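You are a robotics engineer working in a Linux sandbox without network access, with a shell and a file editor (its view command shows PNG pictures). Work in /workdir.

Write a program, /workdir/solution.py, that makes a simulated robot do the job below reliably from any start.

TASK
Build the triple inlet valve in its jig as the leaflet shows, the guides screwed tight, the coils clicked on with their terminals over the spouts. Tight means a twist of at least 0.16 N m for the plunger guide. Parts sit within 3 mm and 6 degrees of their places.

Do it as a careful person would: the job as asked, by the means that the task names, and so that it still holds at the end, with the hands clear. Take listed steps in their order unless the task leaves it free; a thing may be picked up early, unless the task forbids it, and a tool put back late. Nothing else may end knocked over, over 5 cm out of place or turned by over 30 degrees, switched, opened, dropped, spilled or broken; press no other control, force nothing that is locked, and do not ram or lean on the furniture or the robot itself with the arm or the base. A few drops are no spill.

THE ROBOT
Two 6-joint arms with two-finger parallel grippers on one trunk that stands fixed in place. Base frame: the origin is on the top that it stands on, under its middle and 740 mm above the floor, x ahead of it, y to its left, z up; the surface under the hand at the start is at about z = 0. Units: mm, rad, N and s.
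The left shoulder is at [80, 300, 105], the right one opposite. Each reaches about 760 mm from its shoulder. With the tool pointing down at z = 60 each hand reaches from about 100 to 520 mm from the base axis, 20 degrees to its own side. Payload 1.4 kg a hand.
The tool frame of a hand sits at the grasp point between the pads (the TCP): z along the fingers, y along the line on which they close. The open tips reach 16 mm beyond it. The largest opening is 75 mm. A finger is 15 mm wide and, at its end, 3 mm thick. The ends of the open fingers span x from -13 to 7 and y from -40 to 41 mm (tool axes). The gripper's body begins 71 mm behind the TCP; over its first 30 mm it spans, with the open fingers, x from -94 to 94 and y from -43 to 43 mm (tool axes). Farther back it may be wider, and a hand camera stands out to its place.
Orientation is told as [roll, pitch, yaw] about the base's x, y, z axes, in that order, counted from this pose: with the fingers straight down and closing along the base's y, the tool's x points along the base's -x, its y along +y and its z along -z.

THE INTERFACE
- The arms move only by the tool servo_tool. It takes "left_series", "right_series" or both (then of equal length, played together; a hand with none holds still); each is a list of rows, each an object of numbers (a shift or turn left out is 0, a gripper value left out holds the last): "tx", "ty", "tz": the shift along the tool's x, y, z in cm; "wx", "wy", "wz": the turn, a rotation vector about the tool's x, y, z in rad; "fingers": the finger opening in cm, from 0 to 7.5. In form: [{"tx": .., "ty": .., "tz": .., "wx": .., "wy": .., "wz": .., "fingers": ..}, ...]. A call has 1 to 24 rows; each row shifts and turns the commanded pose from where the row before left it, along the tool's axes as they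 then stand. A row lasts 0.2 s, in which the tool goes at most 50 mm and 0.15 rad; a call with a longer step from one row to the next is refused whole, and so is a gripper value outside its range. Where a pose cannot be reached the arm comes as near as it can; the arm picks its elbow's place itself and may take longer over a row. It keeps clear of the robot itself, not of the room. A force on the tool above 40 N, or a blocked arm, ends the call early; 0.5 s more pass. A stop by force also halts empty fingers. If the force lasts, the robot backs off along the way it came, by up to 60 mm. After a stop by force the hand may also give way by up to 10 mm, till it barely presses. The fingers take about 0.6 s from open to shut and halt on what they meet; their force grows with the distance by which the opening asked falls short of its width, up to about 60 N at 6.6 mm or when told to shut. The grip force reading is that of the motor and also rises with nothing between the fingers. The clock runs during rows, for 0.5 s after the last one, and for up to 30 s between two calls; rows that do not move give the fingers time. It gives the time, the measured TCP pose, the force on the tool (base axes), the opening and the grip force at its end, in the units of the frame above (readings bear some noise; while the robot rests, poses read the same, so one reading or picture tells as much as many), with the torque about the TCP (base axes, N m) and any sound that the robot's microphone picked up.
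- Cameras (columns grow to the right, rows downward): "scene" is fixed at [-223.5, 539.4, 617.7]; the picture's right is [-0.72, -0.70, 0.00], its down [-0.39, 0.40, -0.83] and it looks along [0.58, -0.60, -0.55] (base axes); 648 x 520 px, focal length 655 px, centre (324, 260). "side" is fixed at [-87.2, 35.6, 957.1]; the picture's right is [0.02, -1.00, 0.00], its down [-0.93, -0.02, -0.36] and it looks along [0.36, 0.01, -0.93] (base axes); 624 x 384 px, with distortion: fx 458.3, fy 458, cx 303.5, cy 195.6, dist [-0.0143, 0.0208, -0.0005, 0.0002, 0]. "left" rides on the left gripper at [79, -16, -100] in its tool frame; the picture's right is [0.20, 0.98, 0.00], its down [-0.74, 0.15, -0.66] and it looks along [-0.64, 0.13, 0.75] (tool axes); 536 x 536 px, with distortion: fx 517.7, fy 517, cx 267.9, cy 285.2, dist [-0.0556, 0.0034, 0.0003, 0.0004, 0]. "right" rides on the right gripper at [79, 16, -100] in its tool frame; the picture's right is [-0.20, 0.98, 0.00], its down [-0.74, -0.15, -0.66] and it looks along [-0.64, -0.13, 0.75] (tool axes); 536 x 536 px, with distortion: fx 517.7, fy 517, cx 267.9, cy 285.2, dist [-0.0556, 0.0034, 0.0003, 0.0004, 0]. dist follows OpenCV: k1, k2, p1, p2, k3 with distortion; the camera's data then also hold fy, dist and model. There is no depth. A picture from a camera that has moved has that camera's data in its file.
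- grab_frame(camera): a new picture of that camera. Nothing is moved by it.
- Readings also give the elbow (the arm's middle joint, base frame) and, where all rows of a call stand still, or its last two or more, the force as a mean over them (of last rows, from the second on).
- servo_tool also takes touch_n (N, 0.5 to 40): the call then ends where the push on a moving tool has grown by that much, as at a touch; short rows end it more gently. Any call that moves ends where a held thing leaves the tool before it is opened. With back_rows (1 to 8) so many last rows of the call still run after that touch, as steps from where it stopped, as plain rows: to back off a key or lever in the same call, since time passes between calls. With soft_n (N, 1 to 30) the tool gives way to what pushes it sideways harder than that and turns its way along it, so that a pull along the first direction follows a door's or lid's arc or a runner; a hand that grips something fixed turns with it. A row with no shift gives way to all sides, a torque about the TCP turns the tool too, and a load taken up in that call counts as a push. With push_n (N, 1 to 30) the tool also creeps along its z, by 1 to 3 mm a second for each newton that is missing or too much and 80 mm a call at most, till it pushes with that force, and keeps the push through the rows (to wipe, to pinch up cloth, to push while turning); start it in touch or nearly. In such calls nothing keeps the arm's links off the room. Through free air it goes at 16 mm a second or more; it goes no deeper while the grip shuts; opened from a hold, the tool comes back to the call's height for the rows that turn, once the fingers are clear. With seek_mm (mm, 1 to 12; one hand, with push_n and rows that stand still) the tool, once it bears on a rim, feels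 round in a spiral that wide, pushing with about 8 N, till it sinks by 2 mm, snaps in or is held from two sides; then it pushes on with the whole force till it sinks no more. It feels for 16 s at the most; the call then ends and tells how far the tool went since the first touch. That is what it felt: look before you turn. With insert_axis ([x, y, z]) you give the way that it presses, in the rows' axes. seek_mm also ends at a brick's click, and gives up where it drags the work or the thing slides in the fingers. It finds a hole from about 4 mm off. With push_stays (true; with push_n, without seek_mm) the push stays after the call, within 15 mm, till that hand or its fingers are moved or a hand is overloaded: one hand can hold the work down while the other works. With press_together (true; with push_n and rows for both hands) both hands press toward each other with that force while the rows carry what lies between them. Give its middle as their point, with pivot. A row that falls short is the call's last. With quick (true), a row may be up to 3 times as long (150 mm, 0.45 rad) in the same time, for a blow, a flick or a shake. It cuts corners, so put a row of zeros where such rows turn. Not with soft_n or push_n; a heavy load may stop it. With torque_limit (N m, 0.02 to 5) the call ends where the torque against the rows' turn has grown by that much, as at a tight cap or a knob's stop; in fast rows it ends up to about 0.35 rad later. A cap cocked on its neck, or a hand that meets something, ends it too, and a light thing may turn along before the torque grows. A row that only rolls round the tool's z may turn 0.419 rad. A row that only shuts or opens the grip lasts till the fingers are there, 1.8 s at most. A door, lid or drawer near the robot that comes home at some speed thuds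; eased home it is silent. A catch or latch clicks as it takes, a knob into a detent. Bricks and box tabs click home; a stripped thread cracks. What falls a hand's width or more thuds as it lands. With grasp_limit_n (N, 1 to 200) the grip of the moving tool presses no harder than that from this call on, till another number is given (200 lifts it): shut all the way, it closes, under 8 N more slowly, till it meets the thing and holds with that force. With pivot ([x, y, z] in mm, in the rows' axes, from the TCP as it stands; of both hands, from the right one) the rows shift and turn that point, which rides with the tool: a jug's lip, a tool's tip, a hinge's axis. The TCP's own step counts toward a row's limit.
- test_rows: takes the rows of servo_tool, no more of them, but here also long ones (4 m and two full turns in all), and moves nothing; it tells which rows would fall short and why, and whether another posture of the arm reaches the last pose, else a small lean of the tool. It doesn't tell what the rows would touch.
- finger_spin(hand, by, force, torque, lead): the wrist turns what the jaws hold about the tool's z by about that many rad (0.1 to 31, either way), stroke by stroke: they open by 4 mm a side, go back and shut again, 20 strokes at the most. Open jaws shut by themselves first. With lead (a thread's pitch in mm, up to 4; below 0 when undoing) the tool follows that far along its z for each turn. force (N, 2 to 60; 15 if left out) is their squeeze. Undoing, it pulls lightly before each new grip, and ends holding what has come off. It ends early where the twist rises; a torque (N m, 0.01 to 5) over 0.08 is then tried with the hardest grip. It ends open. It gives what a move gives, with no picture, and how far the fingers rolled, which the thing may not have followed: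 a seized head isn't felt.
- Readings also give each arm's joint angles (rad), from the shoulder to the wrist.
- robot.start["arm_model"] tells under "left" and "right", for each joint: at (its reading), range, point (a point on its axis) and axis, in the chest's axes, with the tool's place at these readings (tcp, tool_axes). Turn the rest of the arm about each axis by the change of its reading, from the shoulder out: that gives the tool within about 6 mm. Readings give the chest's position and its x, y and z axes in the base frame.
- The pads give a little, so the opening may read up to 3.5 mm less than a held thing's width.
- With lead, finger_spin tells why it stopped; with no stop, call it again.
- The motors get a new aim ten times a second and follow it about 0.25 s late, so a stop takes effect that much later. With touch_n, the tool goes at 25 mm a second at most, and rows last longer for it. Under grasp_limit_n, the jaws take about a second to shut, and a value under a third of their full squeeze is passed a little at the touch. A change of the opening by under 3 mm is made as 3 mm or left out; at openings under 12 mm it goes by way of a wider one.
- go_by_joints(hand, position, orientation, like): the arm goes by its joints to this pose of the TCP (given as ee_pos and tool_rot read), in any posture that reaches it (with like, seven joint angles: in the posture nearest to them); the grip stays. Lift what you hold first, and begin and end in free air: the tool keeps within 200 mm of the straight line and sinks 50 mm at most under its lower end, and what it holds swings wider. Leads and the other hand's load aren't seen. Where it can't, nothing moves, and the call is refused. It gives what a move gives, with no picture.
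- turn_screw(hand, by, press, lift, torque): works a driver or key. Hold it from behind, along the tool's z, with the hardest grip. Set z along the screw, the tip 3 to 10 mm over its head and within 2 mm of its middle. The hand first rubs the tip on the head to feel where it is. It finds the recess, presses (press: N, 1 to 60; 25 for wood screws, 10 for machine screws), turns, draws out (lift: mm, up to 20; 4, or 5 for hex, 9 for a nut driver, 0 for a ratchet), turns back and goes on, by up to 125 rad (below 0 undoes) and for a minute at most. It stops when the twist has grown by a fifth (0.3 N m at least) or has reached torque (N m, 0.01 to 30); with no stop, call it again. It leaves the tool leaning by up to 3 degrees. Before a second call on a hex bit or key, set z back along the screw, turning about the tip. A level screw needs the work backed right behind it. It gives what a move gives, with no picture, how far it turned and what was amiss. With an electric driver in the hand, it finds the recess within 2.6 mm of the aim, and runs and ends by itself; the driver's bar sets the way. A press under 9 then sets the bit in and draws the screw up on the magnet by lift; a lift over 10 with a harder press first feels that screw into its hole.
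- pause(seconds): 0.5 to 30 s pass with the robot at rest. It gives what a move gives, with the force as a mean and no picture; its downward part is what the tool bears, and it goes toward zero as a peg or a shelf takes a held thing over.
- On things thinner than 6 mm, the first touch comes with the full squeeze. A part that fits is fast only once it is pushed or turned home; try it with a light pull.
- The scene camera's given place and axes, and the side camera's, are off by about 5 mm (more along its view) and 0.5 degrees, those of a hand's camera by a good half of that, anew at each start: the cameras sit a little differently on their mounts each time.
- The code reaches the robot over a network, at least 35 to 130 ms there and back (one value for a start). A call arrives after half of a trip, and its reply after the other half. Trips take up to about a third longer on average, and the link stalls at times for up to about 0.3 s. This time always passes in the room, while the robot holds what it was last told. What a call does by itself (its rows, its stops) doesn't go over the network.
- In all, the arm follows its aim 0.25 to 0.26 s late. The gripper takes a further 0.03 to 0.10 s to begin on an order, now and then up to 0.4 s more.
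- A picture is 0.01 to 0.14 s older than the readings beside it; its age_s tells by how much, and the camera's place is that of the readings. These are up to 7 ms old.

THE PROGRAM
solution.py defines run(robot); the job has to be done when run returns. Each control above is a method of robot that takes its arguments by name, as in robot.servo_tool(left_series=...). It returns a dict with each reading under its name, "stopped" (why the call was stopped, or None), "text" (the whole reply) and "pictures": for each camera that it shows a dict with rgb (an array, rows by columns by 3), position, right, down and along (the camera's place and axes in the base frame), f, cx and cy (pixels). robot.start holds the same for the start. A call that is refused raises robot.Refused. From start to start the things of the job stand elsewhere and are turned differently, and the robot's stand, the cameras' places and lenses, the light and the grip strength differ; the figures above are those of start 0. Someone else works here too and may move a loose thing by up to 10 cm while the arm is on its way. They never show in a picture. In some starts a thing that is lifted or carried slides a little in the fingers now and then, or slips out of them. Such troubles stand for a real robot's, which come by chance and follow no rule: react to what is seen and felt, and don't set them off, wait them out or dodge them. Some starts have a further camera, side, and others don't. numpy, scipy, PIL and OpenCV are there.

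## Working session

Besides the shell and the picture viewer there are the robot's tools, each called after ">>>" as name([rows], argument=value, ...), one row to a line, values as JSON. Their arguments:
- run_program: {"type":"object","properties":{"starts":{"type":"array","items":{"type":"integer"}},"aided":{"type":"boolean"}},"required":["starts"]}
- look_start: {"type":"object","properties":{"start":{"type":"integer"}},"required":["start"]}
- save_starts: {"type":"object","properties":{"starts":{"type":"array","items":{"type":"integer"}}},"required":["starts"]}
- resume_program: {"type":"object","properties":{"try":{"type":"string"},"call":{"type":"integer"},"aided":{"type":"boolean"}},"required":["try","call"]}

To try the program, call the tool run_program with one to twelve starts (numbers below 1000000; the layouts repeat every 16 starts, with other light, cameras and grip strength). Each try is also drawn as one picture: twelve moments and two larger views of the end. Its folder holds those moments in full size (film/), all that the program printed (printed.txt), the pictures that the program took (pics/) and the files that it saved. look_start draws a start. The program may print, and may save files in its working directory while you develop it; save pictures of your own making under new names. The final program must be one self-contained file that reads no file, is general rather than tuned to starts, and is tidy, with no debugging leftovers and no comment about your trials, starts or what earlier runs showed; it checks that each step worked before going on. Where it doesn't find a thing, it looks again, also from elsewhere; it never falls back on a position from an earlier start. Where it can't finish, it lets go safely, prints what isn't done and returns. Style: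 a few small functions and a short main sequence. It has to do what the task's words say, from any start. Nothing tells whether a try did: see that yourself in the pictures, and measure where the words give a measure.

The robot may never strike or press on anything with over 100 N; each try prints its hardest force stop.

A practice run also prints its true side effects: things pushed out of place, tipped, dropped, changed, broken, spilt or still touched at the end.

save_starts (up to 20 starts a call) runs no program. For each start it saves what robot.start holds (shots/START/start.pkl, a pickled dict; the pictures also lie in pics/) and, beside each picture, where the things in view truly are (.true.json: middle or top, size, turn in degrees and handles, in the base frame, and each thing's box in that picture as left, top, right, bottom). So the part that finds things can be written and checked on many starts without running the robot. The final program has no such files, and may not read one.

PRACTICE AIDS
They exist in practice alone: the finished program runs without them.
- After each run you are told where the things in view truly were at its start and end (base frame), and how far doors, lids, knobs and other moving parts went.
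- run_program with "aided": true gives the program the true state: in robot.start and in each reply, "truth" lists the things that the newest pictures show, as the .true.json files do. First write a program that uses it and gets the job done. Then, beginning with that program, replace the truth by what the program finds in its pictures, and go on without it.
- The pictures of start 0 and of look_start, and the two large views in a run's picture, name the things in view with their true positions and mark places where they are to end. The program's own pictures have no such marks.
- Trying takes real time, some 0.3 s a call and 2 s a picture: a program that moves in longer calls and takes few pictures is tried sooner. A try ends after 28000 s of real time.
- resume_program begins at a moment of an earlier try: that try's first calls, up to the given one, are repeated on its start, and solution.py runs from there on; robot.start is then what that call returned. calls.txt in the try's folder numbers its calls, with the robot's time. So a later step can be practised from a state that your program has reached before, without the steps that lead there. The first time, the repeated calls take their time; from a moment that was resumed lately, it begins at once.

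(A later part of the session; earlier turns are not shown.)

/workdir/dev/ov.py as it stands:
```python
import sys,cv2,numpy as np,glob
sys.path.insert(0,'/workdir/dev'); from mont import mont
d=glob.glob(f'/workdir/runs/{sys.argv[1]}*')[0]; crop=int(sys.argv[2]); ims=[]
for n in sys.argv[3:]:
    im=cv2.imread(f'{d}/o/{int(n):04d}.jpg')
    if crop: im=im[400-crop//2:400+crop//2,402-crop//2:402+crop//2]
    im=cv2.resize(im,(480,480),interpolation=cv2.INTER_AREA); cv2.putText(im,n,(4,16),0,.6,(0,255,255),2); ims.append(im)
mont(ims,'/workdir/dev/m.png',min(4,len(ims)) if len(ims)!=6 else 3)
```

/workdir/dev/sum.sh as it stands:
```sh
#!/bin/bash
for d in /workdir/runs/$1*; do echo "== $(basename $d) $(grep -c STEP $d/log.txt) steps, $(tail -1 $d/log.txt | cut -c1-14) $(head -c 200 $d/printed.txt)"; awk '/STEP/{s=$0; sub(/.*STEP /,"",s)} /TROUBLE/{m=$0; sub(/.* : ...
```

>>> run_program(starts=[57,59,60,61,62,63,66,68,88,74,67,64])

```text
start 57: the program ran to its end; ended at 1541 s after 807 calls; force stops 0; side effects: none; picture: runs/031_start57/film.png
truly, at the start (base frame, mm): valve body middle [456.0, 186.0, 17.0], turned -20.0 degrees; diaphragm middle [199.0, 27.0, 10.0], turned -116.0 degrees; plunger middle [275.0, -165.0, 20.0], turned -90.0 degrees; diaphragm middle [383.0, -58.0, 10.0], turned 122.0 degrees; plunger middle [315.0, -165.0, 20.0], turned -90.0 degrees; diaphragm middle [418.0, 9.0, 10.0], turned -103.0 degrees; plunger middle [355.0, -165.0, 20.0], turned -90.0 degrees; plunger guide middle [262.0, -380.0, 14.0], turned -96.0 degrees; coil middle [76.0, -64.0, 12.0], turned -6.0 degrees; plunger guide middle [439.0, -102.0, 14.0], turned -127.0 degrees; coil middle [179.0, -197.0, 12.0], turned 88.0 degrees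; plunger guide middle [377.0, -281.0, 14.0], turned 129.0 degrees; coil middle [465.0, -164.0, 12.0], turned 1.0 degrees; leaflet middle [646.0, -111.0, 133.0], turned -97.0 degrees
truly, at the end (base frame, mm): valve body middle [303.0, 0.0, 25.0], turned -90.0 degrees; diaphragm middle [305.0, -54.0, 44.0], turned -131.0 degrees; diaphragm middle [305.0, 56.0, 44.0], turned 147.0 degrees; diaphragm middle [305.0, 1.0, 44.0], turned -122.0 degrees; plunger middle [305.0, 1.0, 59.0], turned -67.0 degrees; plunger guide middle [305.0, -55.0, 60.0], turned -164.0 degrees; coil middle [299.0, 55.0, 71.0], turned -90.0 degrees; plunger guide middle [305.0, 55.0, 60.0], turned -90.0 degrees; coil middle [298.0, 1.0, 71.0], turned -91.0 degrees; plunger guide middle [305.0, 0.0, 60.0], turned -32.0 degrees; coil middle [298.0, -55.0, 71.0], turned -90.0 degrees

start 59: the program ran to its end; ended at 1571 s after 823 calls; force stops 0; side effects: none; picture: runs/031_start59/film.png
truly, at the start (base frame, mm): valve body middle [213.0, 186.0, 17.0], turned 142.0 degrees; diaphragm middle [249.0, 53.0, 10.0], turned 89.0 degrees; plunger middle [275.0, -265.0, 20.0], turned -90.0 degrees; diaphragm middle [192.0, 37.0, 10.0], turned -105.0 degrees; plunger middle [315.0, -265.0, 20.0], turned -90.0 degrees; diaphragm middle [374.0, 88.0, 10.0], turned 124.0 degrees; plunger middle [355.0, -265.0, 20.0], turned -90.0 degrees; plunger guide middle [253.0, -459.0, 14.0], turned 14.0 degrees; coil middle [424.0, -542.0, 12.0], turned 26.0 degrees; plunger guide middle [389.0, -58.0, 14.0], turned -171.0 degrees; coil middle [503.0, -325.0, 12.0], turned -110.0 degrees; plunger guide middle [449.0, -175.0, 14.0], turned -96.0 degrees; coil middle [342.0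, -383.0, 12.0], turned -3.0 degrees; leaflet middle [642.0, 5.0, 133.0], turned -86.0 degrees
truly, at the end (base frame, mm): valve body middle [303.0, -99.0, 25.0], turned -90.0 degrees; diaphragm middle [305.0, -44.0, 44.0], turned 77.0 degrees; diaphragm middle [304.0, -100.0, 44.0], turned -136.0 degrees; diaphragm middle [304.0, -155.0, 44.0], turned 107.0 degrees; plunger guide middle [305.0, -44.0, 60.0], turned -131.0 degrees; coil middle [298.0, -99.0, 71.0], turned -90.0 degrees; plunger guide middle [304.0, -154.0, 60.0], turned -53.0 degrees; coil middle [298.0, -44.0, 71.0], turned -90.0 degrees; plunger guide middle [304.0, -99.0, 60.0], turned -60.0 degrees; coil middle [298.0, -154.0, 71.0], turned -90.0 degrees

start 60: the program ran to its end; ended at 1535 s after 785 calls; force stops 0; side effects: none; picture: runs/031_start60/film.png
truly, at the start (base frame, mm): valve body middle [389.0, 187.0, 17.0], turned 88.0 degrees; diaphragm middle [185.0, -125.0, 10.0], turned -138.0 degrees; diaphragm middle [417.0, 49.0, 10.0], turned 75.0 degrees; plunger middle [315.0, -265.0, 20.0], turned -90.0 degrees; diaphragm middle [393.0, -24.0, 10.0], turned 110.0 degrees; plunger middle [355.0, -265.0, 20.0], turned -90.0 degrees; plunger guide middle [268.0, -537.0, 14.0], turned 114.0 degrees; coil middle [436.0, -383.0, 12.0], turned 27.0 degrees; plunger guide middle [406.0, -171.0, 14.0], turned 161.0 degrees; coil middle [308.0, -485.0, 12.0], turned -75.0 degrees; plunger guide middle [189.0, -251.0, 14.0], turned -91.0 degrees; coil middle [120.0, -465.0, 12.0], turned -116.0 degrees; leaflet middle [626.0, -30.0, 133.0], turned -100.0 degrees
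truly, at the end (base frame, mm): valve body middle [303.0, -99.0, 25.0], turned -90.0 degrees; diaphragm middle [304.0, -154.0, 44.0], turned -172.0 degrees; diaphragm middle [305.0, -44.0, 44.0], turned 54.0 degrees; diaphragm middle [305.0, -99.0, 44.0], turned 158.0 degrees; plunger guide middle [304.0, -154.0, 60.0], turned -70.0 degrees; coil middle [299.0, -44.0, 71.0], turned -91.0 degrees; plunger guide middle [305.0, -99.0, 60.0], turned -89.0 degrees; coil middle [298.0, -154.0, 71.0], turned -91.0 degrees; plunger guide middle [305.0, -44.0, 60.0], turned -180.0 degrees

start 61: the program ran to its end; ended at 1567 s after 815 calls; force stops 0; side effects: none; picture: runs/031_start61/film.png
truly, at the start (base frame, mm): valve body middle [164.0, -84.0, 17.0], turned 139.0 degrees; diaphragm middle [306.0, 86.0, 10.0], turned -129.0 degrees; diaphragm middle [379.0, 308.0, 10.0], turned -48.0 degrees; diaphragm middle [459.0, -143.0, 10.0], turned 169.0 degrees; plunger guide middle [575.0, -315.0, 14.0], turned -26.0 degrees; coil middle [458.0, -309.0, 12.0], turned 98.0 degrees; plunger guide middle [381.0, -69.0, 14.0], turned 156.0 degrees; coil middle [279.0, -284.0, 12.0], turned -90.0 degrees; plunger guide middle [307.0, -435.0, 14.0], turned 156.0 degrees; coil middle [453.0, -189.0, 12.0], turned -91.0 degrees; leaflet middle [618.0, -20.0, 133.0], turned -94.0 degrees
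truly, at the end (base frame, mm): valve body middle [303.0, -50.0, 25.0], turned -90.0 degrees; diaphragm middle [304.0, -105.0, 44.0], turned 155.0 degrees; diaphragm middle [305.0, -50.0, 44.0], turned -113.0 degrees; diaphragm middle [305.0, 6.0, 44.0], turned 172.0 degrees; plunger guide middle [305.0, 5.0, 60.0], turned -97.0 degrees; coil middle [298.0, -105.0, 71.0], turned -90.0 degrees; plunger guide middle [304.0, -105.0, 60.0], turned 80.0 degrees; coil middle [298.0, -50.0, 71.0], turned -90.0 degrees; plunger guide middle [305.0, -50.0, 60.0], turned 140.0 degrees; coil middle [298.0, 5.0, 71.0], turned -90.0 degrees

start 62: the program ran to its end; ended at 1618 s after 811 calls; force stops 0; side effects: none; picture: runs/031_start62/film.png
truly, at the start (base frame, mm): valve body middle [188.0, 391.0, 17.0], turned 11.0 degrees; diaphragm middle [375.0, 394.0, 10.0], turned -174.0 degrees; plunger middle [275.0, 35.0, 20.0], turned -90.0 degrees; diaphragm middle [222.0, 554.0, 10.0], turned 121.0 degrees; plunger middle [315.0, 35.0, 20.0], turned -90.0 degrees; diaphragm middle [316.0, 553.0, 10.0], turned 73.0 degrees; plunger middle [355.0, 35.0, 20.0], turned -90.0 degrees; plunger guide middle [81.0, 95.0, 14.0], turned 116.0 degrees; coil middle [200.0, 124.0, 12.0], turned -126.0 degrees; plunger guide middle [178.0, -16.0, 14.0], turned 154.0 degrees; coil middle [456.0, -55.0, 12.0], turned -175.0 degrees; plunger guide middle [98.0, -29.0, 14.0], turned -41.0 degrees; coil middle [320.0, -142.0, 12.0], turned 77.0 degrees; leaflet middle [554.0, 214.0, 133.0], turned -91.0 degrees
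truly, at the end (base frame, mm): valve body middle [303.0, 200.0, 25.0], turned -90.0 degrees; diaphragm middle [306.0, 256.0, 44.0], turned 155.0 degrees; diaphragm middle [304.0, 201.0, 44.0], turned 49.0 degrees; plunger guide middle [305.0, 145.0, 60.0], turned -138.0 degrees; coil middle [298.0, 201.0, 71.0], turned -91.0 degrees; plunger guide middle [305.0, 200.0, 60.0], turned -8.0 degrees; coil middle [298.0, 146.0, 71.0], turned -91.0 degrees; plunger guide middle [305.0, 255.0, 60.0], turned -31.0 degrees; coil middle [299.0, 256.0, 71.0], turned -90.0 degrees; leaflet middle [554.0, 214.0, 133.0], turned -91.0 degrees

start 63: the program ran to its end; ended at 1772 s after 911 calls; force stops 0; side effects: none; picture: runs/031_start63/film.png
truly, at the start (base frame, mm): valve body middle [345.0, 313.0, 17.0], turned -78.0 degrees; diaphragm middle [455.0, 171.0, 10.0], turned 167.0 degrees; diaphragm middle [512.0, 310.0, 10.0], turned 180.0 degrees; diaphragm middle [444.0, -29.0, 10.0], turned -174.0 degrees; plunger guide middle [508.0, -277.0, 14.0], turned 140.0 degrees; coil middle [484.0, -112.0, 12.0], turned -170.0 degrees; plunger guide middle [361.0, -303.0, 14.0], turned -36.0 degrees; coil middle [242.0, -392.0, 12.0], turned 17.0 degrees; plunger guide middle [452.0, 92.0, 14.0], turned -62.0 degrees; coil middle [203.0, -254.0, 12.0], turned -65.0 degrees; leaflet middle [629.0, 52.0, 133.0], turned -91.0 degrees
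truly, at the end (base frame, mm): valve body middle [303.0, 0.0, 25.0], turned -90.0 degrees; diaphragm middle [304.0, 55.0, 44.0], turned -164.0 degrees; diaphragm middle [304.0, -55.0, 44.0], turned 97.0 degrees; diaphragm middle [304.0, 1.0, 44.0], turned -145.0 degrees; plunger guide middle [304.0, 0.0, 60.0], turned 157.0 degrees; coil middle [298.0, 0.0, 71.0], turned -90.0 degrees; plunger guide middle [304.0, 55.0, 60.0], turned -180.0 degrees; coil middle [298.0, -55.0, 71.0], turned -91.0 degrees; plunger guide middle [304.0, -55.0, 60.0], turned -156.0 degrees; coil middle [297.0, 55.0, 71.0], turned -89.0 degrees

start 66: the program ran to its end; ended at 1674 s after 879 calls; force stops 0; side effects: none; picture: runs/031_start66/film.png
truly, at the start (base frame, mm): valve body middle [423.0, 353.0, 17.0], turned -105.0 degrees; diaphragm middle [283.0, 233.0, 10.0], turned 108.0 degrees; plunger middle [225.0, -115.0, 20.0], turned -90.0 degrees; diaphragm middle [403.0, 176.0, 10.0], turned 159.0 degrees; plunger middle [265.0, -115.0, 20.0], turned -90.0 degrees; diaphragm middle [96.0, 35.0, 10.0], turned -30.0 degrees; plunger middle [305.0, -115.0, 20.0], turned -90.0 degrees; plunger guide middle [376.0, -94.0, 14.0], turned 155.0 degrees; coil middle [148.0, -60.0, 12.0], turned -132.0 degrees; plunger guide middle [182.0, 97.0, 14.0], turned 102.0 degrees; coil middle [36.0, -130.0, 12.0], turned -119.0 degrees; plunger guide middle [348.0, -340.0, 14.0], turned 142.0 degrees; coil middle [456.0, -48.0, 12.0], turned -155.0 degrees; leaflet middle [619.0, 65.0, 133.0], turned -91.0 degrees
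truly, at the end (base frame, mm): valve body middle [253.0, 50.0, 25.0], turned -90.0 degrees; diaphragm middle [254.0, 51.0, 44.0], turned 82.0 degrees; diaphragm middle [255.0, -4.0, 44.0], turned 128.0 degrees; diaphragm middle [255.0, 105.0, 44.0], turned 13.0 degrees; plunger guide middle [255.0, -5.0, 60.0], turned 46.0 degrees; coil middle [248.0, 105.0, 71.0], turned -90.0 degrees; plunger guide middle [255.0, 105.0, 60.0], turned 47.0 degrees; coil middle [248.0, 50.0, 71.0], turned -90.0 degrees; plunger guide middle [255.0, 50.0, 60.0], turned -20.0 degrees; coil middle [248.0, -5.0, 71.0], turned -90.0 degrees

start 68: the program ran to its end; ended at 1801 s after 769 calls; force stops 0; side effects: wj diaphragm1 on the floor; picture: runs/031_start68/film.png
truly, at the start (base frame, mm): valve body middle [197.0, -95.0, 17.0], turned -167.0 degrees; diaphragm middle [82.0, -109.0, 10.0], turned -164.0 degrees; plunger middle [275.0, -365.0, 20.0], turned -90.0 degrees; diaphragm middle [310.0, 134.0, 10.0], turned 68.0 degrees; plunger middle [315.0, -365.0, 20.0], turned -90.0 degrees; diaphragm middle [413.0, -216.0, 10.0], turned -114.0 degrees; plunger middle [355.0, -365.0, 20.0], turned -90.0 degrees; plunger guide middle [447.0, -366.0, 14.0], turned 171.0 degrees; coil middle [279.0, -478.0, 12.0], turned 12.0 degrees; plunger guide middle [230.0, -205.0, 14.0], turned -48.0 degrees; coil middle [159.0, -319.0, 12.0], turned -66.0 degrees; plunger guide middle [45.0, -463.0, 14.0], turned -61.0 degrees; coil middle [396.0, -425.0, 12.0], turned -111.0 degrees; leaflet middle [612.0, -110.0, 133.0], turned -97.0 degrees
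truly, at the end (base frame, mm): valve body middle [244.0, -108.0, 24.0], turned -115.0 degrees; diaphragm middle [317.0, -195.0, 18.0], turned -69.0 degrees; plunger middle [275.0, -365.0, 20.0], turned -90.0 degrees; diaphragm middle [-419.0, -541.0, -730.0], turned 44.0 degrees; plunger middle [315.0, -365.0, 20.0], turned -90.0 degrees; diaphragm middle [304.0, -145.0, 18.0], turned 78.0 degrees; plunger middle [355.0, -365.0, 20.0], turned -90.0 degrees; plunger guide middle [447.0, -366.0, 14.0], turned 171.0 degrees; coil middle [279.0, -478.0, 12.0], turned 12.0 degrees; plunger guide middle [233.0, -254.0, 14.0], turned -132.0 degrees; coil middle [159.0, -319.0, 12.0], turned -66.0 degrees; plunger guide middle [45.0, -463.0, 14.0], turned -61.0 degrees; coil middle [396.0, -425.0, 12.0], turned -111.0 degrees
Stopped, as a diaphragm is nowhere to be seen. Not done: put in the left diaphragm; put in the right plunger; put in the middle plunger; put in the left plunger; set on the right guide; screw the right guide tight; set on the middle guide; screw the middle guide tight; set on the left guide; screw the left guide tight; click on the right coil; click on the middle coil; click on the left coil

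start 88: the program ran to its end; ended at 1853 s after 968 calls; force stops 0; side effects: none; picture: runs/031_start88/film.png
truly, at the start (base frame, mm): valve body middle [30.0, 473.0, 17.0], turned 152.0 degrees; diaphragm middle [316.0, 237.0, 10.0], turned 172.0 degrees; plunger middle [175.0, 35.0, 20.0], turned -90.0 degrees; diaphragm middle [5.0, 228.0, 10.0], turned 106.0 degrees; diaphragm middle [302.0, 300.0, 10.0], turned 43.0 degrees; plunger guide middle [457.0, -153.0, 14.0], turned -46.0 degrees; coil middle [113.0, -3.0, 12.0], turned -141.0 degrees; plunger guide middle [370.0, -190.0, 14.0], turned -49.0 degrees; coil middle [321.0, -31.0, 12.0], turned -39.0 degrees; plunger guide middle [134.0, -115.0, 14.0], turned -140.0 degrees; coil middle [316.0, 150.0, 12.0], turned 24.0 degrees; leaflet middle [466.0, 283.0, 133.0], turned -91.0 degrees
truly, at the end (base frame, mm): valve body middle [204.0, 200.0, 25.0], turned -90.0 degrees; diaphragm middle [205.0, 145.0, 44.0], turned -163.0 degrees; diaphragm middle [206.0, 255.0, 44.0], turned 23.0 degrees; diaphragm middle [205.0, 200.0, 44.0], turned -50.0 degrees; plunger guide middle [205.0, 255.0, 60.0], turned -113.0 degrees; coil middle [199.0, 255.0, 71.0], turned -91.0 degrees; plunger guide middle [205.0, 145.0, 60.0], turned -99.0 degrees; coil middle [198.0, 200.0, 71.0], turned -91.0 degrees; plunger guide middle [205.0, 200.0, 60.0], turned -2.0 degrees; coil middle [198.0, 145.0, 71.0], turned -91.0 degrees; leaflet middle [466.0, 283.0, 133.0], turned -91.0 degrees

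start 74: the program ran to its end; ended at 1631 s after 841 calls; force stops 0; side effects: none; picture: runs/031_start74/film.png
truly, at the start (base frame, mm): valve body middle [175.0, 102.0, 17.0], turned -165.0 degrees; diaphragm middle [176.0, -20.0, 10.0], turned 155.0 degrees; plunger middle [275.0, -265.0, 20.0], turned -90.0 degrees; diaphragm middle [227.0, 203.0, 10.0], turned -49.0 degrees; plunger middle [315.0, -265.0, 20.0], turned -90.0 degrees; diaphragm middle [365.0, 42.0, 10.0], turned 91.0 degrees; plunger middle [355.0, -265.0, 20.0], turned -90.0 degrees; plunger guide middle [441.0, -12.0, 14.0], turned 8.0 degrees; coil middle [397.0, -195.0, 12.0], turned 155.0 degrees; plunger guide middle [242.0, -143.0, 17.0], turned -48.0 degrees; coil middle [394.0, -361.0, 12.0], turned -23.0 degrees; plunger guide middle [177.0, -356.0, 14.0], turned 25.0 degrees; coil middle [251.0, -493.0, 12.0], turned -70.0 degrees; leaflet middle [661.0, -29.0, 133.0], turned -87.0 degrees
truly, at the end (base frame, mm): valve body middle [304.0, -100.0, 25.0], turned -90.0 degrees; diaphragm middle [305.0, -100.0, 44.0], turned 123.0 degrees; diaphragm middle [304.0, -155.0, 44.0], turned 158.0 degrees; diaphragm middle [306.0, -46.0, 44.0], turned 77.0 degrees; plunger guide middle [305.0, -155.0, 60.0], turned 9.0 degrees; coil middle [299.0, -100.0, 71.0], turned -90.0 degrees; plunger guide middle [306.0, -45.0, 60.0], turned 147.0 degrees; coil middle [299.0, -45.0, 71.0], turned -90.0 degrees; plunger guide middle [305.0, -100.0, 60.0], turned -119.0 degrees; coil middle [298.0, -155.0, 71.0], turned -91.0 degrees

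start 67: the program ran to its end; ended at 752 s after 413 calls; force stops 0; side effects: none; picture: runs/031_start67/film.png
truly, at the start (base frame, mm): valve body middle [213.0, 322.0, 17.0], turned -136.0 degrees; diaphragm middle [413.0, 40.0, 10.0], turned 57.0 degrees; diaphragm middle [429.0, -25.0, 10.0], turned 20.0 degrees; diaphragm middle [344.0, 202.0, 10.0], turned -14.0 degrees; plunger middle [355.0, -265.0, 20.0], turned -90.0 degrees; plunger guide middle [184.0, -193.0, 14.0], turned -146.0 degrees; coil middle [258.0, -346.0, 12.0], turned -125.0 degrees; plunger guide middle [210.0, 14.0, 14.0], turned -159.0 degrees; coil middle [476.0, -351.0, 12.0], turned -16.0 degrees; plunger guide middle [443.0, -500.0, 14.0], turned 111.0 degrees; coil middle [422.0, -102.0, 12.0], turned -100.0 degrees; leaflet middle [623.0, -166.0, 133.0], turned -86.0 degrees
truly, at the end (base frame, mm): valve body middle [303.0, -99.0, 25.0], turned -90.0 degrees; diaphragm middle [305.0, -153.0, 44.0], turned -66.0 degrees; diaphragm middle [305.0, -45.0, 44.0], turned -81.0 degrees; diaphragm middle [305.0, -99.0, 44.0], turned 62.0 degrees; plunger middle [222.0, -86.0, 3.0], turned 32.0 degrees; plunger guide middle [184.0, -193.0, 14.0], turned -146.0 degrees; coil middle [258.0, -346.0, 12.0], turned -125.0 degrees; plunger guide middle [210.0, 14.0, 14.0], turned -159.0 degrees; coil middle [476.0, -351.0, 12.0], turned -16.0 degrees; plunger guide middle [443.0, -500.0, 14.0], turned 111.0 degrees; coil middle [422.0, -102.0, 12.0], turned -100.0 degrees
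Stopped, as the fingers did not close on the plunger. Not done: put in the left plunger; set on the right guide; screw the right guide tight; set on the middle guide; screw the middle guide tight; set on the left guide; screw the left guide tight; click on the right coil; click on the middle coil; click on the left coil

start 64: the program ran to its end; ended at 1200 s after 500 calls; force stops 0; side effects: none; picture: runs/031_start64/film.png
truly, at the start (base frame, mm): valve body middle [411.0, 148.0, 17.0], turned 88.0 degrees; diaphragm middle [306.0, 261.0, 10.0], turned 57.0 degrees; diaphragm middle [341.0, 316.0, 10.0], turned 179.0 degrees; diaphragm middle [85.0, -32.0, 10.0], turned 27.0 degrees; plunger guide middle [2.0, -111.0, 14.0], turned 14.0 degrees; coil middle [375.0, -294.0, 12.0], turned 89.0 degrees; plunger guide middle [343.0, 16.0, 14.0], turned -43.0 degrees; coil middle [105.0, -134.0, 12.0], turned -143.0 degrees; plunger guide middle [148.0, -72.0, 14.0], turned -95.0 degrees; coil middle [253.0, -328.0, 12.0], turned 144.0 degrees; leaflet middle [601.0, -79.0, 133.0], turned -91.0 degrees
truly, at the end (base frame, mm): valve body middle [411.0, 148.0, 17.0], turned 88.0 degrees; diaphragm middle [306.0, 261.0, 10.0], turned 57.0 degrees; diaphragm middle [341.0, 316.0, 10.0], turned 179.0 degrees; diaphragm middle [85.0, -32.0, 10.0], turned 27.0 degrees; plunger guide middle [2.0, -111.0, 14.0], turned 14.0 degrees; coil middle [375.0, -294.0, 12.0], turned 89.0 degrees; plunger guide middle [343.0, 16.0, 14.0], turned -43.0 degrees; coil middle [105.0, -134.0, 12.0], turned -143.0 degrees; plunger guide middle [148.0, -72.0, 14.0], turned -95.0 degrees; coil middle [253.0, -328.0, 12.0], turned 144.0 degrees
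Stopped, as a plunger is nowhere to be seen. Not done: put the valve body in the jig; put in the right diaphragm; put in the middle diaphragm; put in the left diaphragm; put in the right plunger; put in the middle plunger; put in the left plunger; set on the right guide; screw the right guide tight; set on the middle guide; screw the middle guide tight; set on the left guide; screw the left guide tight; click on the right coil; click on the middle coil; click on the left coil
```

```bash
cd /workdir && dev/sum.sh 031 12 | cut -c1-210
```

```text
== 031_start57 16 steps, [ 807  1765s]  
[ 544  1208s] fit_guide (55.0,) :: the plunger guide is not where it was
== 031_start59 16 steps, [ 823  1800s]  
== 031_start60 16 steps, [ 785  1677s]  
== 031_start61 16 steps, [ 815  1808s]  
== 031_start62 16 steps, [ 811  1721s]  
== 031_start63 16 steps, [ 911  1874s]  
[ 754  1636s] fit_coil (0.0,) :: the coil is not where it was
[ 807  1721s] fit_coil (55.0,) :: the coil cannot be gripped where it is
[ 809  1726s] fit_coil (55.0,) :: the coil cannot be gripped where it is
== 031_start64 1 steps, [ 500   955s]  Stopped, as a plunger is nowhere to be seen. Not done: put the valve body in the jig; put in the right diaphragm; put in the middle diaphragm; put in the left diaphragm; p
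[ 150   391s] fit_body () :: a place on the table cannot be seen
[ 155   401s] fit_body () :: a place on the table cannot be seen
[ 161   412s] fit_body () :: a place on the table cannot be seen
[ 183   452s] fit_body () :: a place on the table cannot be seen
[ 185   454s] fit_body () :: a place on the table cannot be seen
[ 192   467s] fit_body () :: a place on the table cannot be seen
[ 201   486s] fit_body () :: a place on the table cannot be seen
[ 211   500s] fit_body () :: a place on the table cannot be seen
[ 216   510s] fit_body () :: a place on the table cannot be seen
[ 275   601s] fit_body () :: a place on the table cannot be seen
[ 281   608s] fit_body () :: a place on the table cannot be seen
[ 286   615s] fit_body () :: a place on the table cannot be seen
== 031_start66 16 steps, [ 879  1812s]  
== 031_start67 7 steps, [ 413   784s]  Stopped, as the fingers did not close on the plunger. Not done: put in the left plunger; set on the right guide; screw the right guide tight; set on the middle guide; scre
[ 270   558s] fit_plunger (0.0,) >> servo_tool {} None heard: thud
[ 276   572s] fit_plunger (0.0,) :: the plunger does not sit in its place
[ 286   591s] fit_plunger (0.0,) :: the fingers did not close on the plunger
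[ 292   603s] fit_plunger (0.0,) :: the plunger is not where it was
[ 335   672s] fit_plunger (55.0,) :: the fingers did not close on the plunger
[ 347   685s] fit_plunger (55.0,) :: the fingers did not close on the plunger
[ 360   703s] fit_plunger (55.0,) :: the fingers did not close on the plunger
[ 367   715s] fit_plunger (55.0,) :: the plunger is not where it was
[ 380   735s] fit_plunger (55.0,) :: the fingers did not close on the plunger
[ 387   746s] fit_plunger (55.0,) :: the plunger is not where it was
[ 395   760s] fit_plunger (55.0,) :: the plunger is not where it was
[ 408   777s] fit_plunger (55.0,) :: the fingers did not close on the plunger
== 031_start68 4 steps, [ 769  1490s]  Stopped, as a diaphragm is nowhere to be seen. Not done: put in the left diaphragm; put in the right plunger; put in the middle plunger; put in the left plunger; set on th
[ 198   494s] fit_diaphragm (55.0,) :: the diaphragm does not sit in its place
[ 235   632s] fit_diaphragm (55.0,) >> servo_tool {} None heard: thud, thud
[ 283   708s] fit_diaphragm (55.0,) :: the diaphragm does not sit in its place
[ 352   831s] fit_diaphragm (55.0,) :: a place on the table cannot be seen
[ 358   839s] fit_diaphragm (55.0,) :: a place on the table cannot be seen
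[ 392   897s] fit_diaphragm (55.0,) :: a place on the table cannot be seen
[ 394   900s] fit_diaphragm (55.0,) :: a place on the table cannot be seen
[ 397   904s] fit_diaphragm (55.0,) :: a place on the table cannot be seen
[ 400   909s] fit_diaphragm (55.0,) :: a place on the table cannot be seen
[ 416   933s] fit_diaphragm (55.0,) :: a place on the table cannot be seen
[ 420   939s] fit_diaphragm (55.0,) :: a place on the table cannot be seen
[ 474  1021s] fit_diaphragm (55.0,) :: a place on the table cannot be seen
== 031_start74 16 steps, [ 841  1735s]  
== 031_start88 16 steps, [ 968  2040s]  
[ 166   421s] fit_diaphragm (55.0,) >> servo_tool {} None right hand out of reach, approached as far as the arm can: row 2 (row 2: the arm would meet the robot's body; short by 5.0 mm and 0.0 rad)
[ 166   421s] fit_diaphragm (55.0,) :: the hand could not go where it should
[ 687  1476s] fit_guide (55.0,) :: the plunger guide is no longer as it was gripped
```

```bash
cd /workdir && awk '/STEP fit_plunger \(0.0/{p=1} p' runs/031_start67/log.txt | cut -c1-150 | grep -v 'see jig\|see rack\|see leaf\|see valve' | sed -n 1,85p
```

```text
[ 228   498s] STEP fit_plunger (0.0,)
[ 228   498s] CHECKPOINT fit_plunger
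[ 228   498s] find_parts
[ 228   498s] take
[ 228   499s] fetch plunger@[ 350. -267.   20.]
[ 228   499s]  pick right plunger@[ 350. -267.   20.]
[ 228   499s]   reach_for right plunger@[ 350. -267.   20.]
[ 229   500s]      fingers 21.0 -> 21.4 0.1 crept [ 0.16  0.07 -0.31]
[ 232   504s]      see plunger ok s=0.58  (-0.1 -0.1 0.5 -0.1 -0.1 -0.0)
[ 233   505s]      glide [ 351. -268.   57.] err (-0.0 -0.2 -0.7 0.0 0.0 -0.0) F [-0.9, 0.4, 1.3]
[ 234   507s]      see plunger ok s=0.61  (-0.1 -0.2 0.0 -0.2 -0.1 -0.0)
[ 235   508s]      glide [ 351. -268.   38.] err (-0.1 -0.4 0.3 0.2 -0.0 -0.0) F [1.2, 0.8, 0.8]
[ 235   508s]   close_on right plunger@[ 350. -268.   20.]
[ 236   509s]      see plunger ok s=0.63  (-0.1 -0.1 0.1 -0.0 -0.0 -0.0)
[ 236   509s]      settle (-0.1 -0.2 0.4 0.2 -0.0 -0.1) -> (-0.1 -0.2 0.4 0.2 -0.0 -0.1) 0
[ 237   510s]      fingers 0 -> 5.1 20.7 crept [-0.39 -0.04  0.38]
[ 238   512s]     glide [ 350. -268.   72.] err (-0.1 0.0 -1.0 -0.0 -0.1 -0.0) F [0.6, -0.5, -1.7]
[ 239   513s]     see plunger* ok s=0.58  (-0.2 -0.1 0.3 -0.2 0.1 0.0)
[ 239   513s] insert right 9.2
[ 242   517s]    see plunger* ok s=0.67  (0.1 -0.0 -0.0 0.0 -0.1 -0.0)
[ 242   518s]    see diaphragm ok s=0.65  (-0.6 0.7 2.0 -0.0 -0.0 0.0)
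[ 243   520s]    glide [ 300. -102.   91.] err (-0.8 0.3 -1.6 0.1 -0.1 0.1) F [-1.0, -1.6, -0.1]
[ 244   521s]    see plunger* ok s=0.61  (-0.1 0.1 0.1 0.2 0.0 0.0)
[ 244   522s]    see diaphragm ok s=0.66  (-0.7 0.7 1.8 0.0 -0.0 0.0)
[ 244   522s]     offset [-0.9  -0.02 11.89] yaw -0.1
[ 250   528s]    settle (-0.9 -0.0 0.2 0.1 0.1 -0.1) -> (-0.1 -0.2 0.7 0.2 0.0 0.2) 6
[ 251   529s]    see plunger* ok s=0.66 WIDE (-3.3 0.4 -0.2 0.2 6.7 -0.0)
[ 251   530s]    see diaphragm ok s=0.67  (-0.7 0.6 1.9 0.0 -0.0 0.0)
[ 251   530s]     offset [-2.78 -1.84 11.98] yaw 0.2
[ 253   532s]    settle (-2.8 -1.8 0.3 -4.4 4.9 0.2) -> (-0.0 -0.0 0.0 0.2 -0.6 0.6) 2
[ 254   534s]    see plunger* ok s=0.60 WIDE (-3.2 0.7 -0.1 1.1 6.2 -0.3)
[ 254   534s]    see diaphragm ok s=0.64  (-0.9 0.6 1.7 0.0 -0.0 0.0)
[ 254   535s]     offset [-2.99 -2.11 11.24] yaw 0.4
[ 255   536s]    settle (-3.0 -2.1 -0.5 -3.6 4.7 0.3) -> (-0.1 -0.2 0.9 -0.0 0.2 1.0) 1
[ 256   537s]    see plunger* ok s=0.45 WIDE (0.7 0.2 0.8 0.5 -2.1 -0.2)
[ 256   538s]    see diaphragm ok s=0.61  (-0.9 0.7 1.3 -0.0 -0.0 -0.0)
[ 256   538s]     offset [ 0.56  0.42 13.32] yaw 0.8
[ 264   545s]    settle (0.6 0.4 1.6 1.8 -0.9 0.8) -> (-0.5 -0.4 -0.3 1.4 -0.5 0.5) 8
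[ 265   547s]    glide [ 300. -103.   84.] err (-0.1 -2.1 -0.6 -0.0 0.2 0.0) F [-2.2, -2.4, -0.4]
[ 265   547s]     offset [-0.22 -2.08  5.58] yaw 0.0
[ 266   549s]    glide [ 300. -103.   78.] err (0.6 -1.3 2.6 0.1 -0.3 0.2) F [0.1, -0.4, 4.2]
[ 266   549s]     offset [ 0.74 -1.27  2.63] yaw 0.2
[ 267   551s]    glide [ 300. -103.   76.] err (0.5 -0.5 4.4 -0.0 -0.4 0.3) F [-0.4, 0.4, 4.7]
[ 267   551s]     offset [ 0.75 -0.48  1.93] yaw 0.3
[ 268   553s]    glide [ 300. -103.   73.] err (0.8 -0.2 5.4 0.1 -0.5 0.1) F [0.6, 0.0, 6.5]
[ 268   553s]     offset [ 1.09 -0.18  0.41] yaw 0.1
[ 269   554s]    see plunger* ok s=0.54  (-0.5 0.1 0.8 0.1 -0.4 -0.0)
[ 269   555s]    see diaphragm ok s=0.48  (-0.3 0.3 0.2 0.0 -0.0 -0.0)
[ 269   555s]     offset [ 1.9  -0.42  1.34] yaw -0.0
[ 269   555s] let_go right 33.1
[ 270   558s]     >> servo_tool {} None heard: thud
[ 270   558s]    fingers 15 -> 15.2 0.1 crept [ 0.01 -0.36  1.56]
[ 271   560s]    glide [ 301. -104.  114.] err (-1.3 -0.5 -0.7 -0.1 0.2 -0.0) F [-0.1, -0.2, -2.4]
[ 271   560s] confirm right plunger@[ 300. -102.   59.]
[ 272   561s]    see diaphragm ok s=0.67  (-0.4 0.5 2.8 -0.0 0.0 0.0)
[ 272   561s]    see plunger ok s=0.32 WIDE (-7.8 12.2 -0.1 -0.3 -0.1 -0.0)
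[ 272   561s]     offset [-14.88   2.54  -0.07] yaw 45.0
[ 274   565s]    see diaphragm ok s=0.62  (-1.4 -0.2 3.1 0.0 0.0 0.0)
[ 274   565s]    see plunger ok s=0.49  (0.4 0.0 -0.6 -0.1 -0.2 0.0)
[ 274   565s]     offset [-14.79   2.43  -0.09] yaw 45.1
[ 276   571s]    see diaphragm ok s=0.64  (-1.2 1.1 3.2 -0.0 0.0 0.0)
[ 276   572s]    see plunger ok s=0.36  (0.4 0.1 -0.4 -0.1 0.1 -0.0)
[ 276   572s]     offset [-14.88   2.66  -0.1 ] yaw 45.1
[ 276   572s]  !! TROUBLE in confirm : the plunger does not sit in its place
[ 276   572s] free_hands
[ 277   576s]    fingers 75 -> 74.9 0.0 crept [-0.92 -0.59 -0.8 ]
[ 278   577s]    fingers 75 -> 74.5 0.0 crept [0.1 0.1 0.3]
[ 278   577s] find_parts
[ 278   577s] take
[ 278   577s] fetch plunger@[286. -99.  59.]
[ 278   577s]  pick right plunger@[286. -99.  59.]
[ 278   577s]   reach_for right plunger@[286. -99.  59.]
[ 279   580s]      fingers 21.0 -> 20.7 0.0 crept [ 0.36  0.32 -0.32]
[ 281   584s]      see plunger ok s=0.35 WIDE (-2.7 -2.2 0.1 0.1 -0.2 0.0)
[ 282   585s]      glide [ 286. -103.   96.] err (0.1 -0.0 -0.1 -0.2 -0.1 -0.0) F [2.2, 2.1, 0.9]
[ 283   587s]      see plunger ok s=0.40  (-0.3 -0.0 -0.4 0.0 -0.0 0.0)
[ 284   588s]      glide [ 286. -103.   77.] err (0.2 0.3 -0.8 -0.1 -0.1 0.0) F [-0.5, -1.0, 1.4]
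[ 284   588s]   close_on right plunger@[ 286. -103.   59.]
[ 285   590s]      see plunger NO s=0.28 WIDE (5.2 5.5 0.4 0.1 -0.1 -0.0)
[ 285   590s]      settle (0.3 0.4 -0.5 -0.1 -0.2 0.0) -> (0.3 0.4 -0.5 -0.1 -0.2 0.0) 0
[ 286   591s]      fingers 0 -> 0.0 0.1 crept [0.04 0.05 0.2 ]
[ 286   591s]    !! TROUBLE in close_on : the fingers did not close on the plunger
[ 286   591s]   !! TROUBLE in pick : the fingers did not close on the plunger
[ 286   591s]  !! TROUBLE in fetch : the fingers did not close on the plunger
[ 286   591s] free_hands
```

```bash
cd /workdir && python3 dev/ov.py 031_start67 420 244 251 254 256 269 272 274 276
```

```text
(no output)
```

View /workdir/dev/m.png

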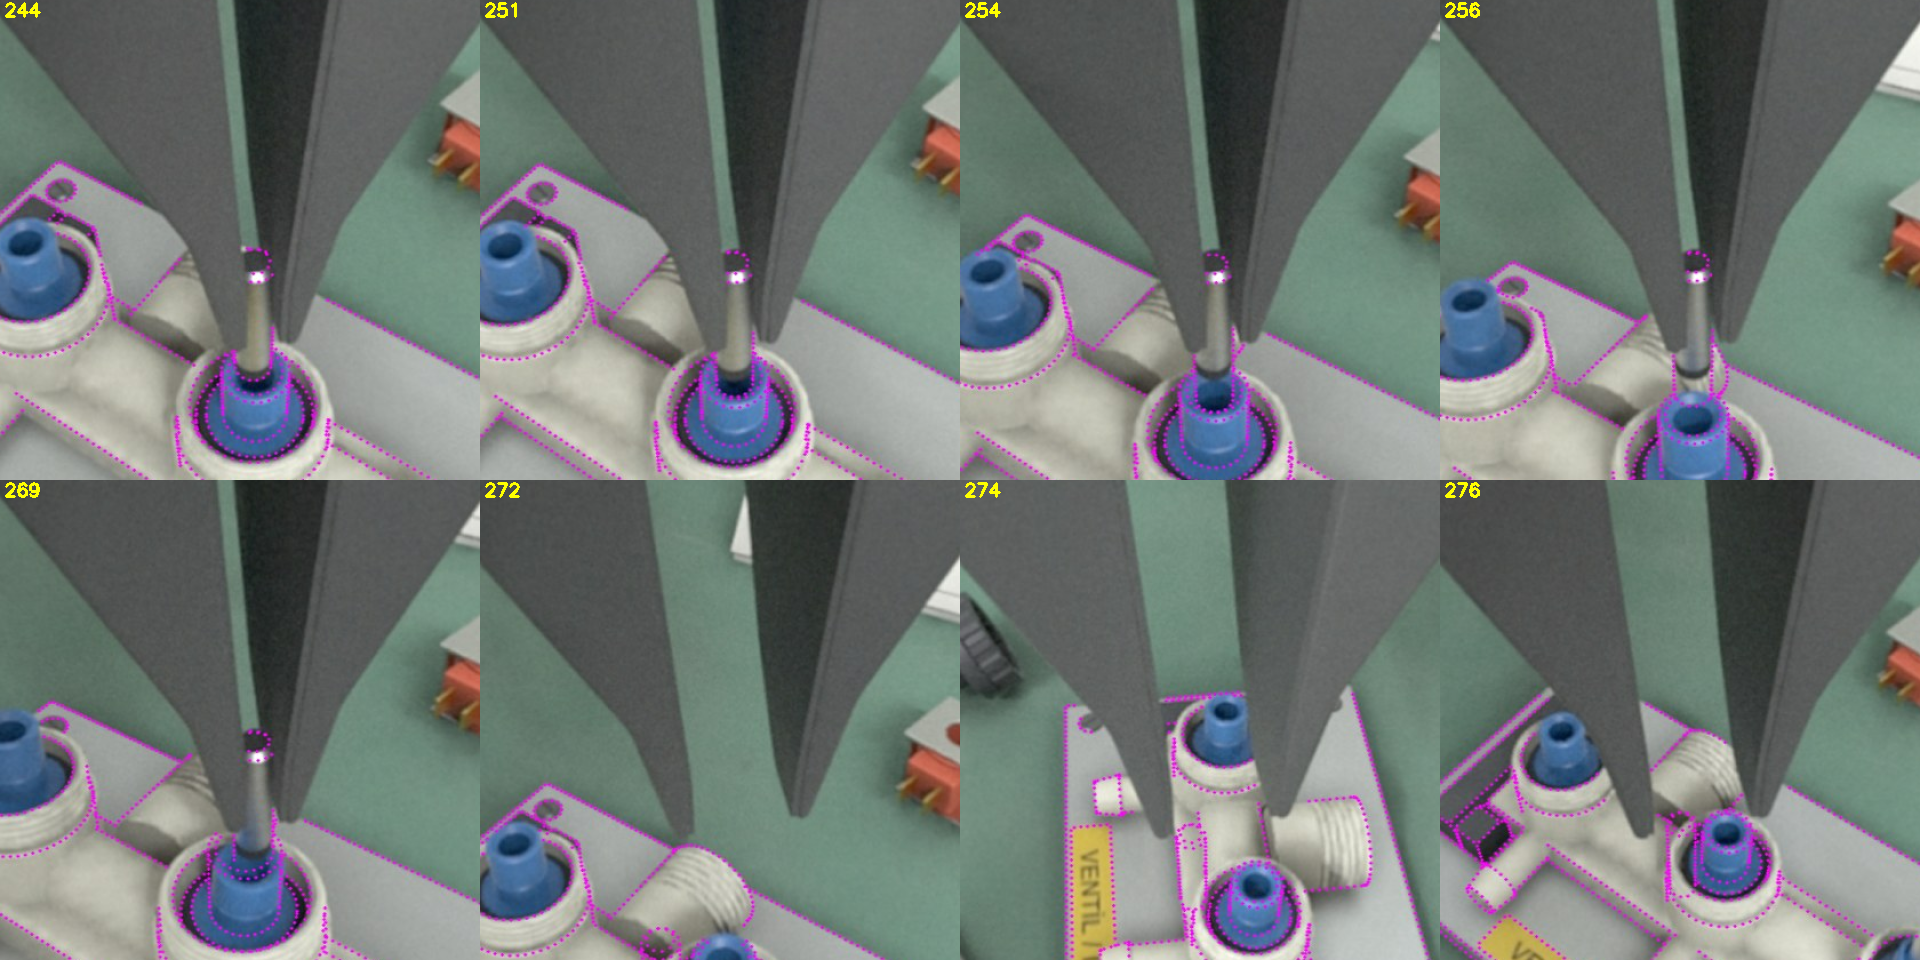

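```bash
cd /workdir && awk '/STEP fit_diaphragm \(55.0/{p=1} p' runs/031_start68/log.txt | cut -c1-140 | grep -v 'see jig\|see rack\|see leaf' | sed -n 1,112p | grep -v 'fingers 75\|search_at\|CHECKP'
```

```text
[ 167   425s] STEP fit_diaphragm (55.0,)
[ 167   425s] find_parts
[ 167   425s] take
[ 167   426s] fetch diaphragm@[311. 135.  10.]
[ 167   426s]  pick right diaphragm@[311. 135.  10.]
[ 167   426s]   reach_for right diaphragm@[311. 135.  10.]
[ 168   428s]      fingers 27.0 -> 27.3 0.2 crept [-0.27 -0.09  0.17]
[ 171   432s]      see diaphragm ok s=0.69  (1.0 -1.7 2.6 0.1 -0.1 -0.0)
[ 172   433s]      glide [310. 131.  42.] err (-1.5 -1.0 -1.4 -0.2 0.1 0.0) F [5.3, 6.4, 2.2]
[ 173   434s]      see diaphragm ok s=0.62  (-0.2 -0.7 1.7 0.1 -0.1 -0.0)
[ 174   435s]      glide [310. 130.  28.] err (-1.5 -0.4 -1.0 -0.2 0.2 -0.1) F [0.3, -1.1, 0.8]
[ 174   435s]   close_on right diaphragm@[312. 134.  10.]
[ 175   437s]      see diaphragm ok s=0.60  (-0.6 -1.1 0.1 -0.1 0.1 -0.0)
[ 179   441s]      settle (-1.3 0.1 -0.6 -0.1 0.1 -0.1) -> (0.4 0.7 -0.9 0.1 -0.4 0.1) 4
[ 180   443s]      fingers 0 -> 7.8 5.3 crept [-0.44 -0.76 -2.43]
[ 181   445s]     glide [310. 130.  53.] err (-0.6 -1.0 -3.7 -0.4 0.2 0.0) F [-0.5, -0.4, -1.1]
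[ 182   447s]     see diaphragm* ok s=0.60  (-0.1 0.4 1.1 0.6 0.5 -0.4)
[ 182   447s] insert right 8
[ 184   452s]    see diaphragm* ok s=0.64  (-0.0 -0.1 0.1 -0.1 0.1 0.0)
[ 184   453s]    see valve bod ok s=0.64  (0.1 0.1 -0.2 -0.0 0.1 -0.0)
[ 185   455s]    glide [ 303. -148.   70.] err (1.0 0.2 0.9 -0.2 -0.0 0.0) F [0.5, 1.0, 2.0]
[ 186   456s]    see diaphragm* ok s=0.63  (-0.1 -0.1 0.1 -0.1 0.1 0.0)
[ 186   456s]    see valve bod ok s=0.66  (-0.1 -0.1 -0.1 -0.0 0.1 -0.1)
[ 186   457s]     offset [ 0.96  0.22 13.08] yaw 0.1
[ 187   458s]    settle (1.0 0.2 2.6 -0.2 -0.0 0.1) -> (0.3 -0.0 -0.6 -0.5 0.6 -0.1) 1
[ 188   460s]    see diaphragm* ok s=0.58  (0.1 0.1 -0.1 -0.1 0.1 0.1)
[ 188   461s]    see valve bod ok s=0.59  (0.2 0.0 0.0 0.0 0.0 0.1)
[ 188   461s]     offset [ 0.07 -0.06  9.8 ] yaw -0.1
[ 189   464s]    glide [ 303. -148.   63.] err (0.0 -0.1 2.2 -0.0 -0.1 -0.1) F [2.3, 1.5, -0.2]
[ 189   464s]     offset [ 0.08 -0.11  7.17] yaw -0.1
[ 190   466s]    glide [ 303. -148.   58.] err (0.4 0.1 0.7 0.0 -0.1 -0.1) F [-0.1, -0.2, 2.7]
[ 190   466s]     offset [0.43 0.1  0.67] yaw -0.1
[ 191   467s]    see diaphragm* ok s=0.59  (-0.3 -0.5 0.3 -0.0 0.1 0.0)
[ 191   467s]    see valve bod ok s=0.65  (-0.1 -0.1 -0.1 0.0 0.1 0.0)
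[ 191   468s]     offset [0.38 0.18 0.82] yaw -0.1
[ 191   468s] let_go right 28.7
[ 192   473s]    fingers 21 -> 16.5 0.2 crept [-0.3  -0.18  0.25]
[ 193   475s]    glide [ 303. -149.   88.] err (-0.4 -0.2 -0.8 -0.1 0.2 0.0) F [-0.1, -0.4, -2.5]
[ 193   475s] confirm right diaphragm@[ 307. -146.   45.]
[ 194   479s]    see valve bod NO s=0.19 WIDE (14.2 8.8 0.5 0.1 -0.1 -0.0)
[ 194   479s]    see diaphragm NO s=0.13  (0.6 -0.4 -0.4 -0.0 0.0 -0.0)
[ 196   487s]    see valve bod NO s=0.10 WIDE (13.1 6.3 0.4 0.2 -0.1 -4.1)
[ 196   487s]    see diaphragm NO s=0.22 WIDE (12.7 7.9 0.8 0.1 -0.1 -0.0)
[ 198   494s]    see valve bod NO s=0.14 WIDE (13.7 -10.9 0.4 0.1 0.0 -0.8)
[ 198   494s]    see diaphragm NO s=0.22  (3.3 -0.6 0.1 0.0 -0.2 -0.1)
[ 198   494s]  !! TROUBLE in confirm : the diaphragm does not sit in its place
[ 198   494s] free_hands
[ 199   501s] find_parts
[ 199   501s]  comb_table
[ 201   506s]      see diaphragm NO s=0.23  (1.3 -0.7 -1.9 -0.0 -0.0 0.0)
[ 201   506s]    identify diaphragm [ 369. -216.    0.] False 0.6s ['0.23@0:0']
[ 207   524s]      see diaphragm NO s=0.30  (-0.5 1.2 -2.2 -0.0 0.0 0.0)
[ 207   524s]    identify diaphragm [354. -72.   0.] False 0.5s ['0.29@0:0']
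[ 209   530s]      see diaphragm NO s=0.31  (-1.0 -1.7 4.3 0.0 -0.0 0.0)
[ 209   531s]    identify diaphragm [363. -51.   0.] False 0.5s ['0.26@0:-0']
[ 211   539s]      see diaphragm NO s=0.30  (-2.4 1.1 1.2 0.0 0.0 0.0)
[ 211   540s]    identify diaphragm [345. -39.   0.] False 1.9s ['0.26@0:-0']
[ 213   546s]      see diaphragm NO s=0.35  (-0.4 11.7 1.1 0.1 -0.1 0.0)
[ 213   546s]    identify diaphragm [345. -15.   0.] False 0.6s ['0.26@0:0']
[ 215   560s]      see diaphragm NO s=0.29  (-5.6 1.6 0.3 -0.0 0.0 0.0)
[ 215   560s]    identify diaphragm [324.   0.   0.] False 0.4s ['0.30@0:0']
[ 217   567s]      see diaphragm NO s=0.31  (0.6 -0.5 1.7 0.0 -0.0 -0.0)
[ 217   567s]    identify diaphragm [306.  15.   0.] False 0.6s ['0.32@0:-0']
[ 224   595s]      see diaphragm NO s=0.33  (1.0 1.7 -3.6 -0.0 0.0 -0.0)
[ 224   595s]    identify diaphragm [ 210. -111.    0.] False 0.9s ['0.32@0:-0']
[ 226   600s]      see diaphragm NO s=0.36  (3.8 -10.7 0.6 -0.1 -0.0 -0.0)
[ 226   600s]    identify diaphragm [201. -90.   0.] False 0.5s ['0.28@0:-0']
[ 228   605s]      see diaphragm NO s=0.33  (-0.7 0.4 -3.0 -0.0 0.0 0.0)
[ 228   605s]    identify diaphragm [180. -87.   0.] False 0.8s ['0.31@0:-0']
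[ 230   613s]      see diaphragm NO s=0.31  (-0.8 -1.4 2.7 0.0 -0.0 -0.0)
[ 230   613s]    identify diaphragm [189. -69.   0.] False 1.3s ['0.29@0:-0']
[ 232   621s]      see diaphragm NO s=0.31  (-0.0 0.1 0.1 -0.0 0.0 -0.0)
[ 232   621s]    identify diaphragm [171. -51.   0.] False 2.2s ['0.31@0:-0']
[ 234   628s]      see diaphragm NO s=0.34  (0.1 -0.2 0.4 -0.0 -0.0 0.0)
[ 234   628s]    identify diaphragm [153. -36.   0.] False 1.0s ['0.34@0:0']
[ 235   632s]       >> servo_tool {} None heard: thud, thud
[ 246   647s]      see diaphragm ok s=0.67  (-0.1 1.2 3.8 0.0 -0.0 -0.0)
[ 246   647s]    identify diaphragm [ 369. -327.    0.] True 0.2s ['0.63@0:0']
[ 246   647s] take
[ 246   647s] fetch diaphragm@[ 370. -330.   10.]
[ 246   648s]  pick right diaphragm@[ 370. -330.   10.]
[ 246   648s]   reach_for right diaphragm@[ 370. -330.   10.]
[ 247   649s]      fingers 27.0 -> 27.0 0.0 crept [-0.64 -1.18  0.24]
[ 250   654s]      see diaphragm ok s=0.64  (-0.1 -1.1 1.6 -0.0 -0.0 -0.0)
[ 251   655s]      glide [ 370. -330.   41.] err (1.9 -0.8 1.2 -0.1 -0.3 -0.1) F [0.0, -1.0, 1.4]
[ 252   656s]      see diaphragm ok s=0.61  (-0.1 -0.6 1.2 0.0 -0.0 -0.0)
[ 253   657s]      glide [ 370. -330.   26.] err (1.7 -1.1 0.4 -0.3 -0.3 -0.0) F [0.6, -0.3, 1.2]
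[ 253   657s]   close_on right diaphragm@[ 370. -330.   10.]
```

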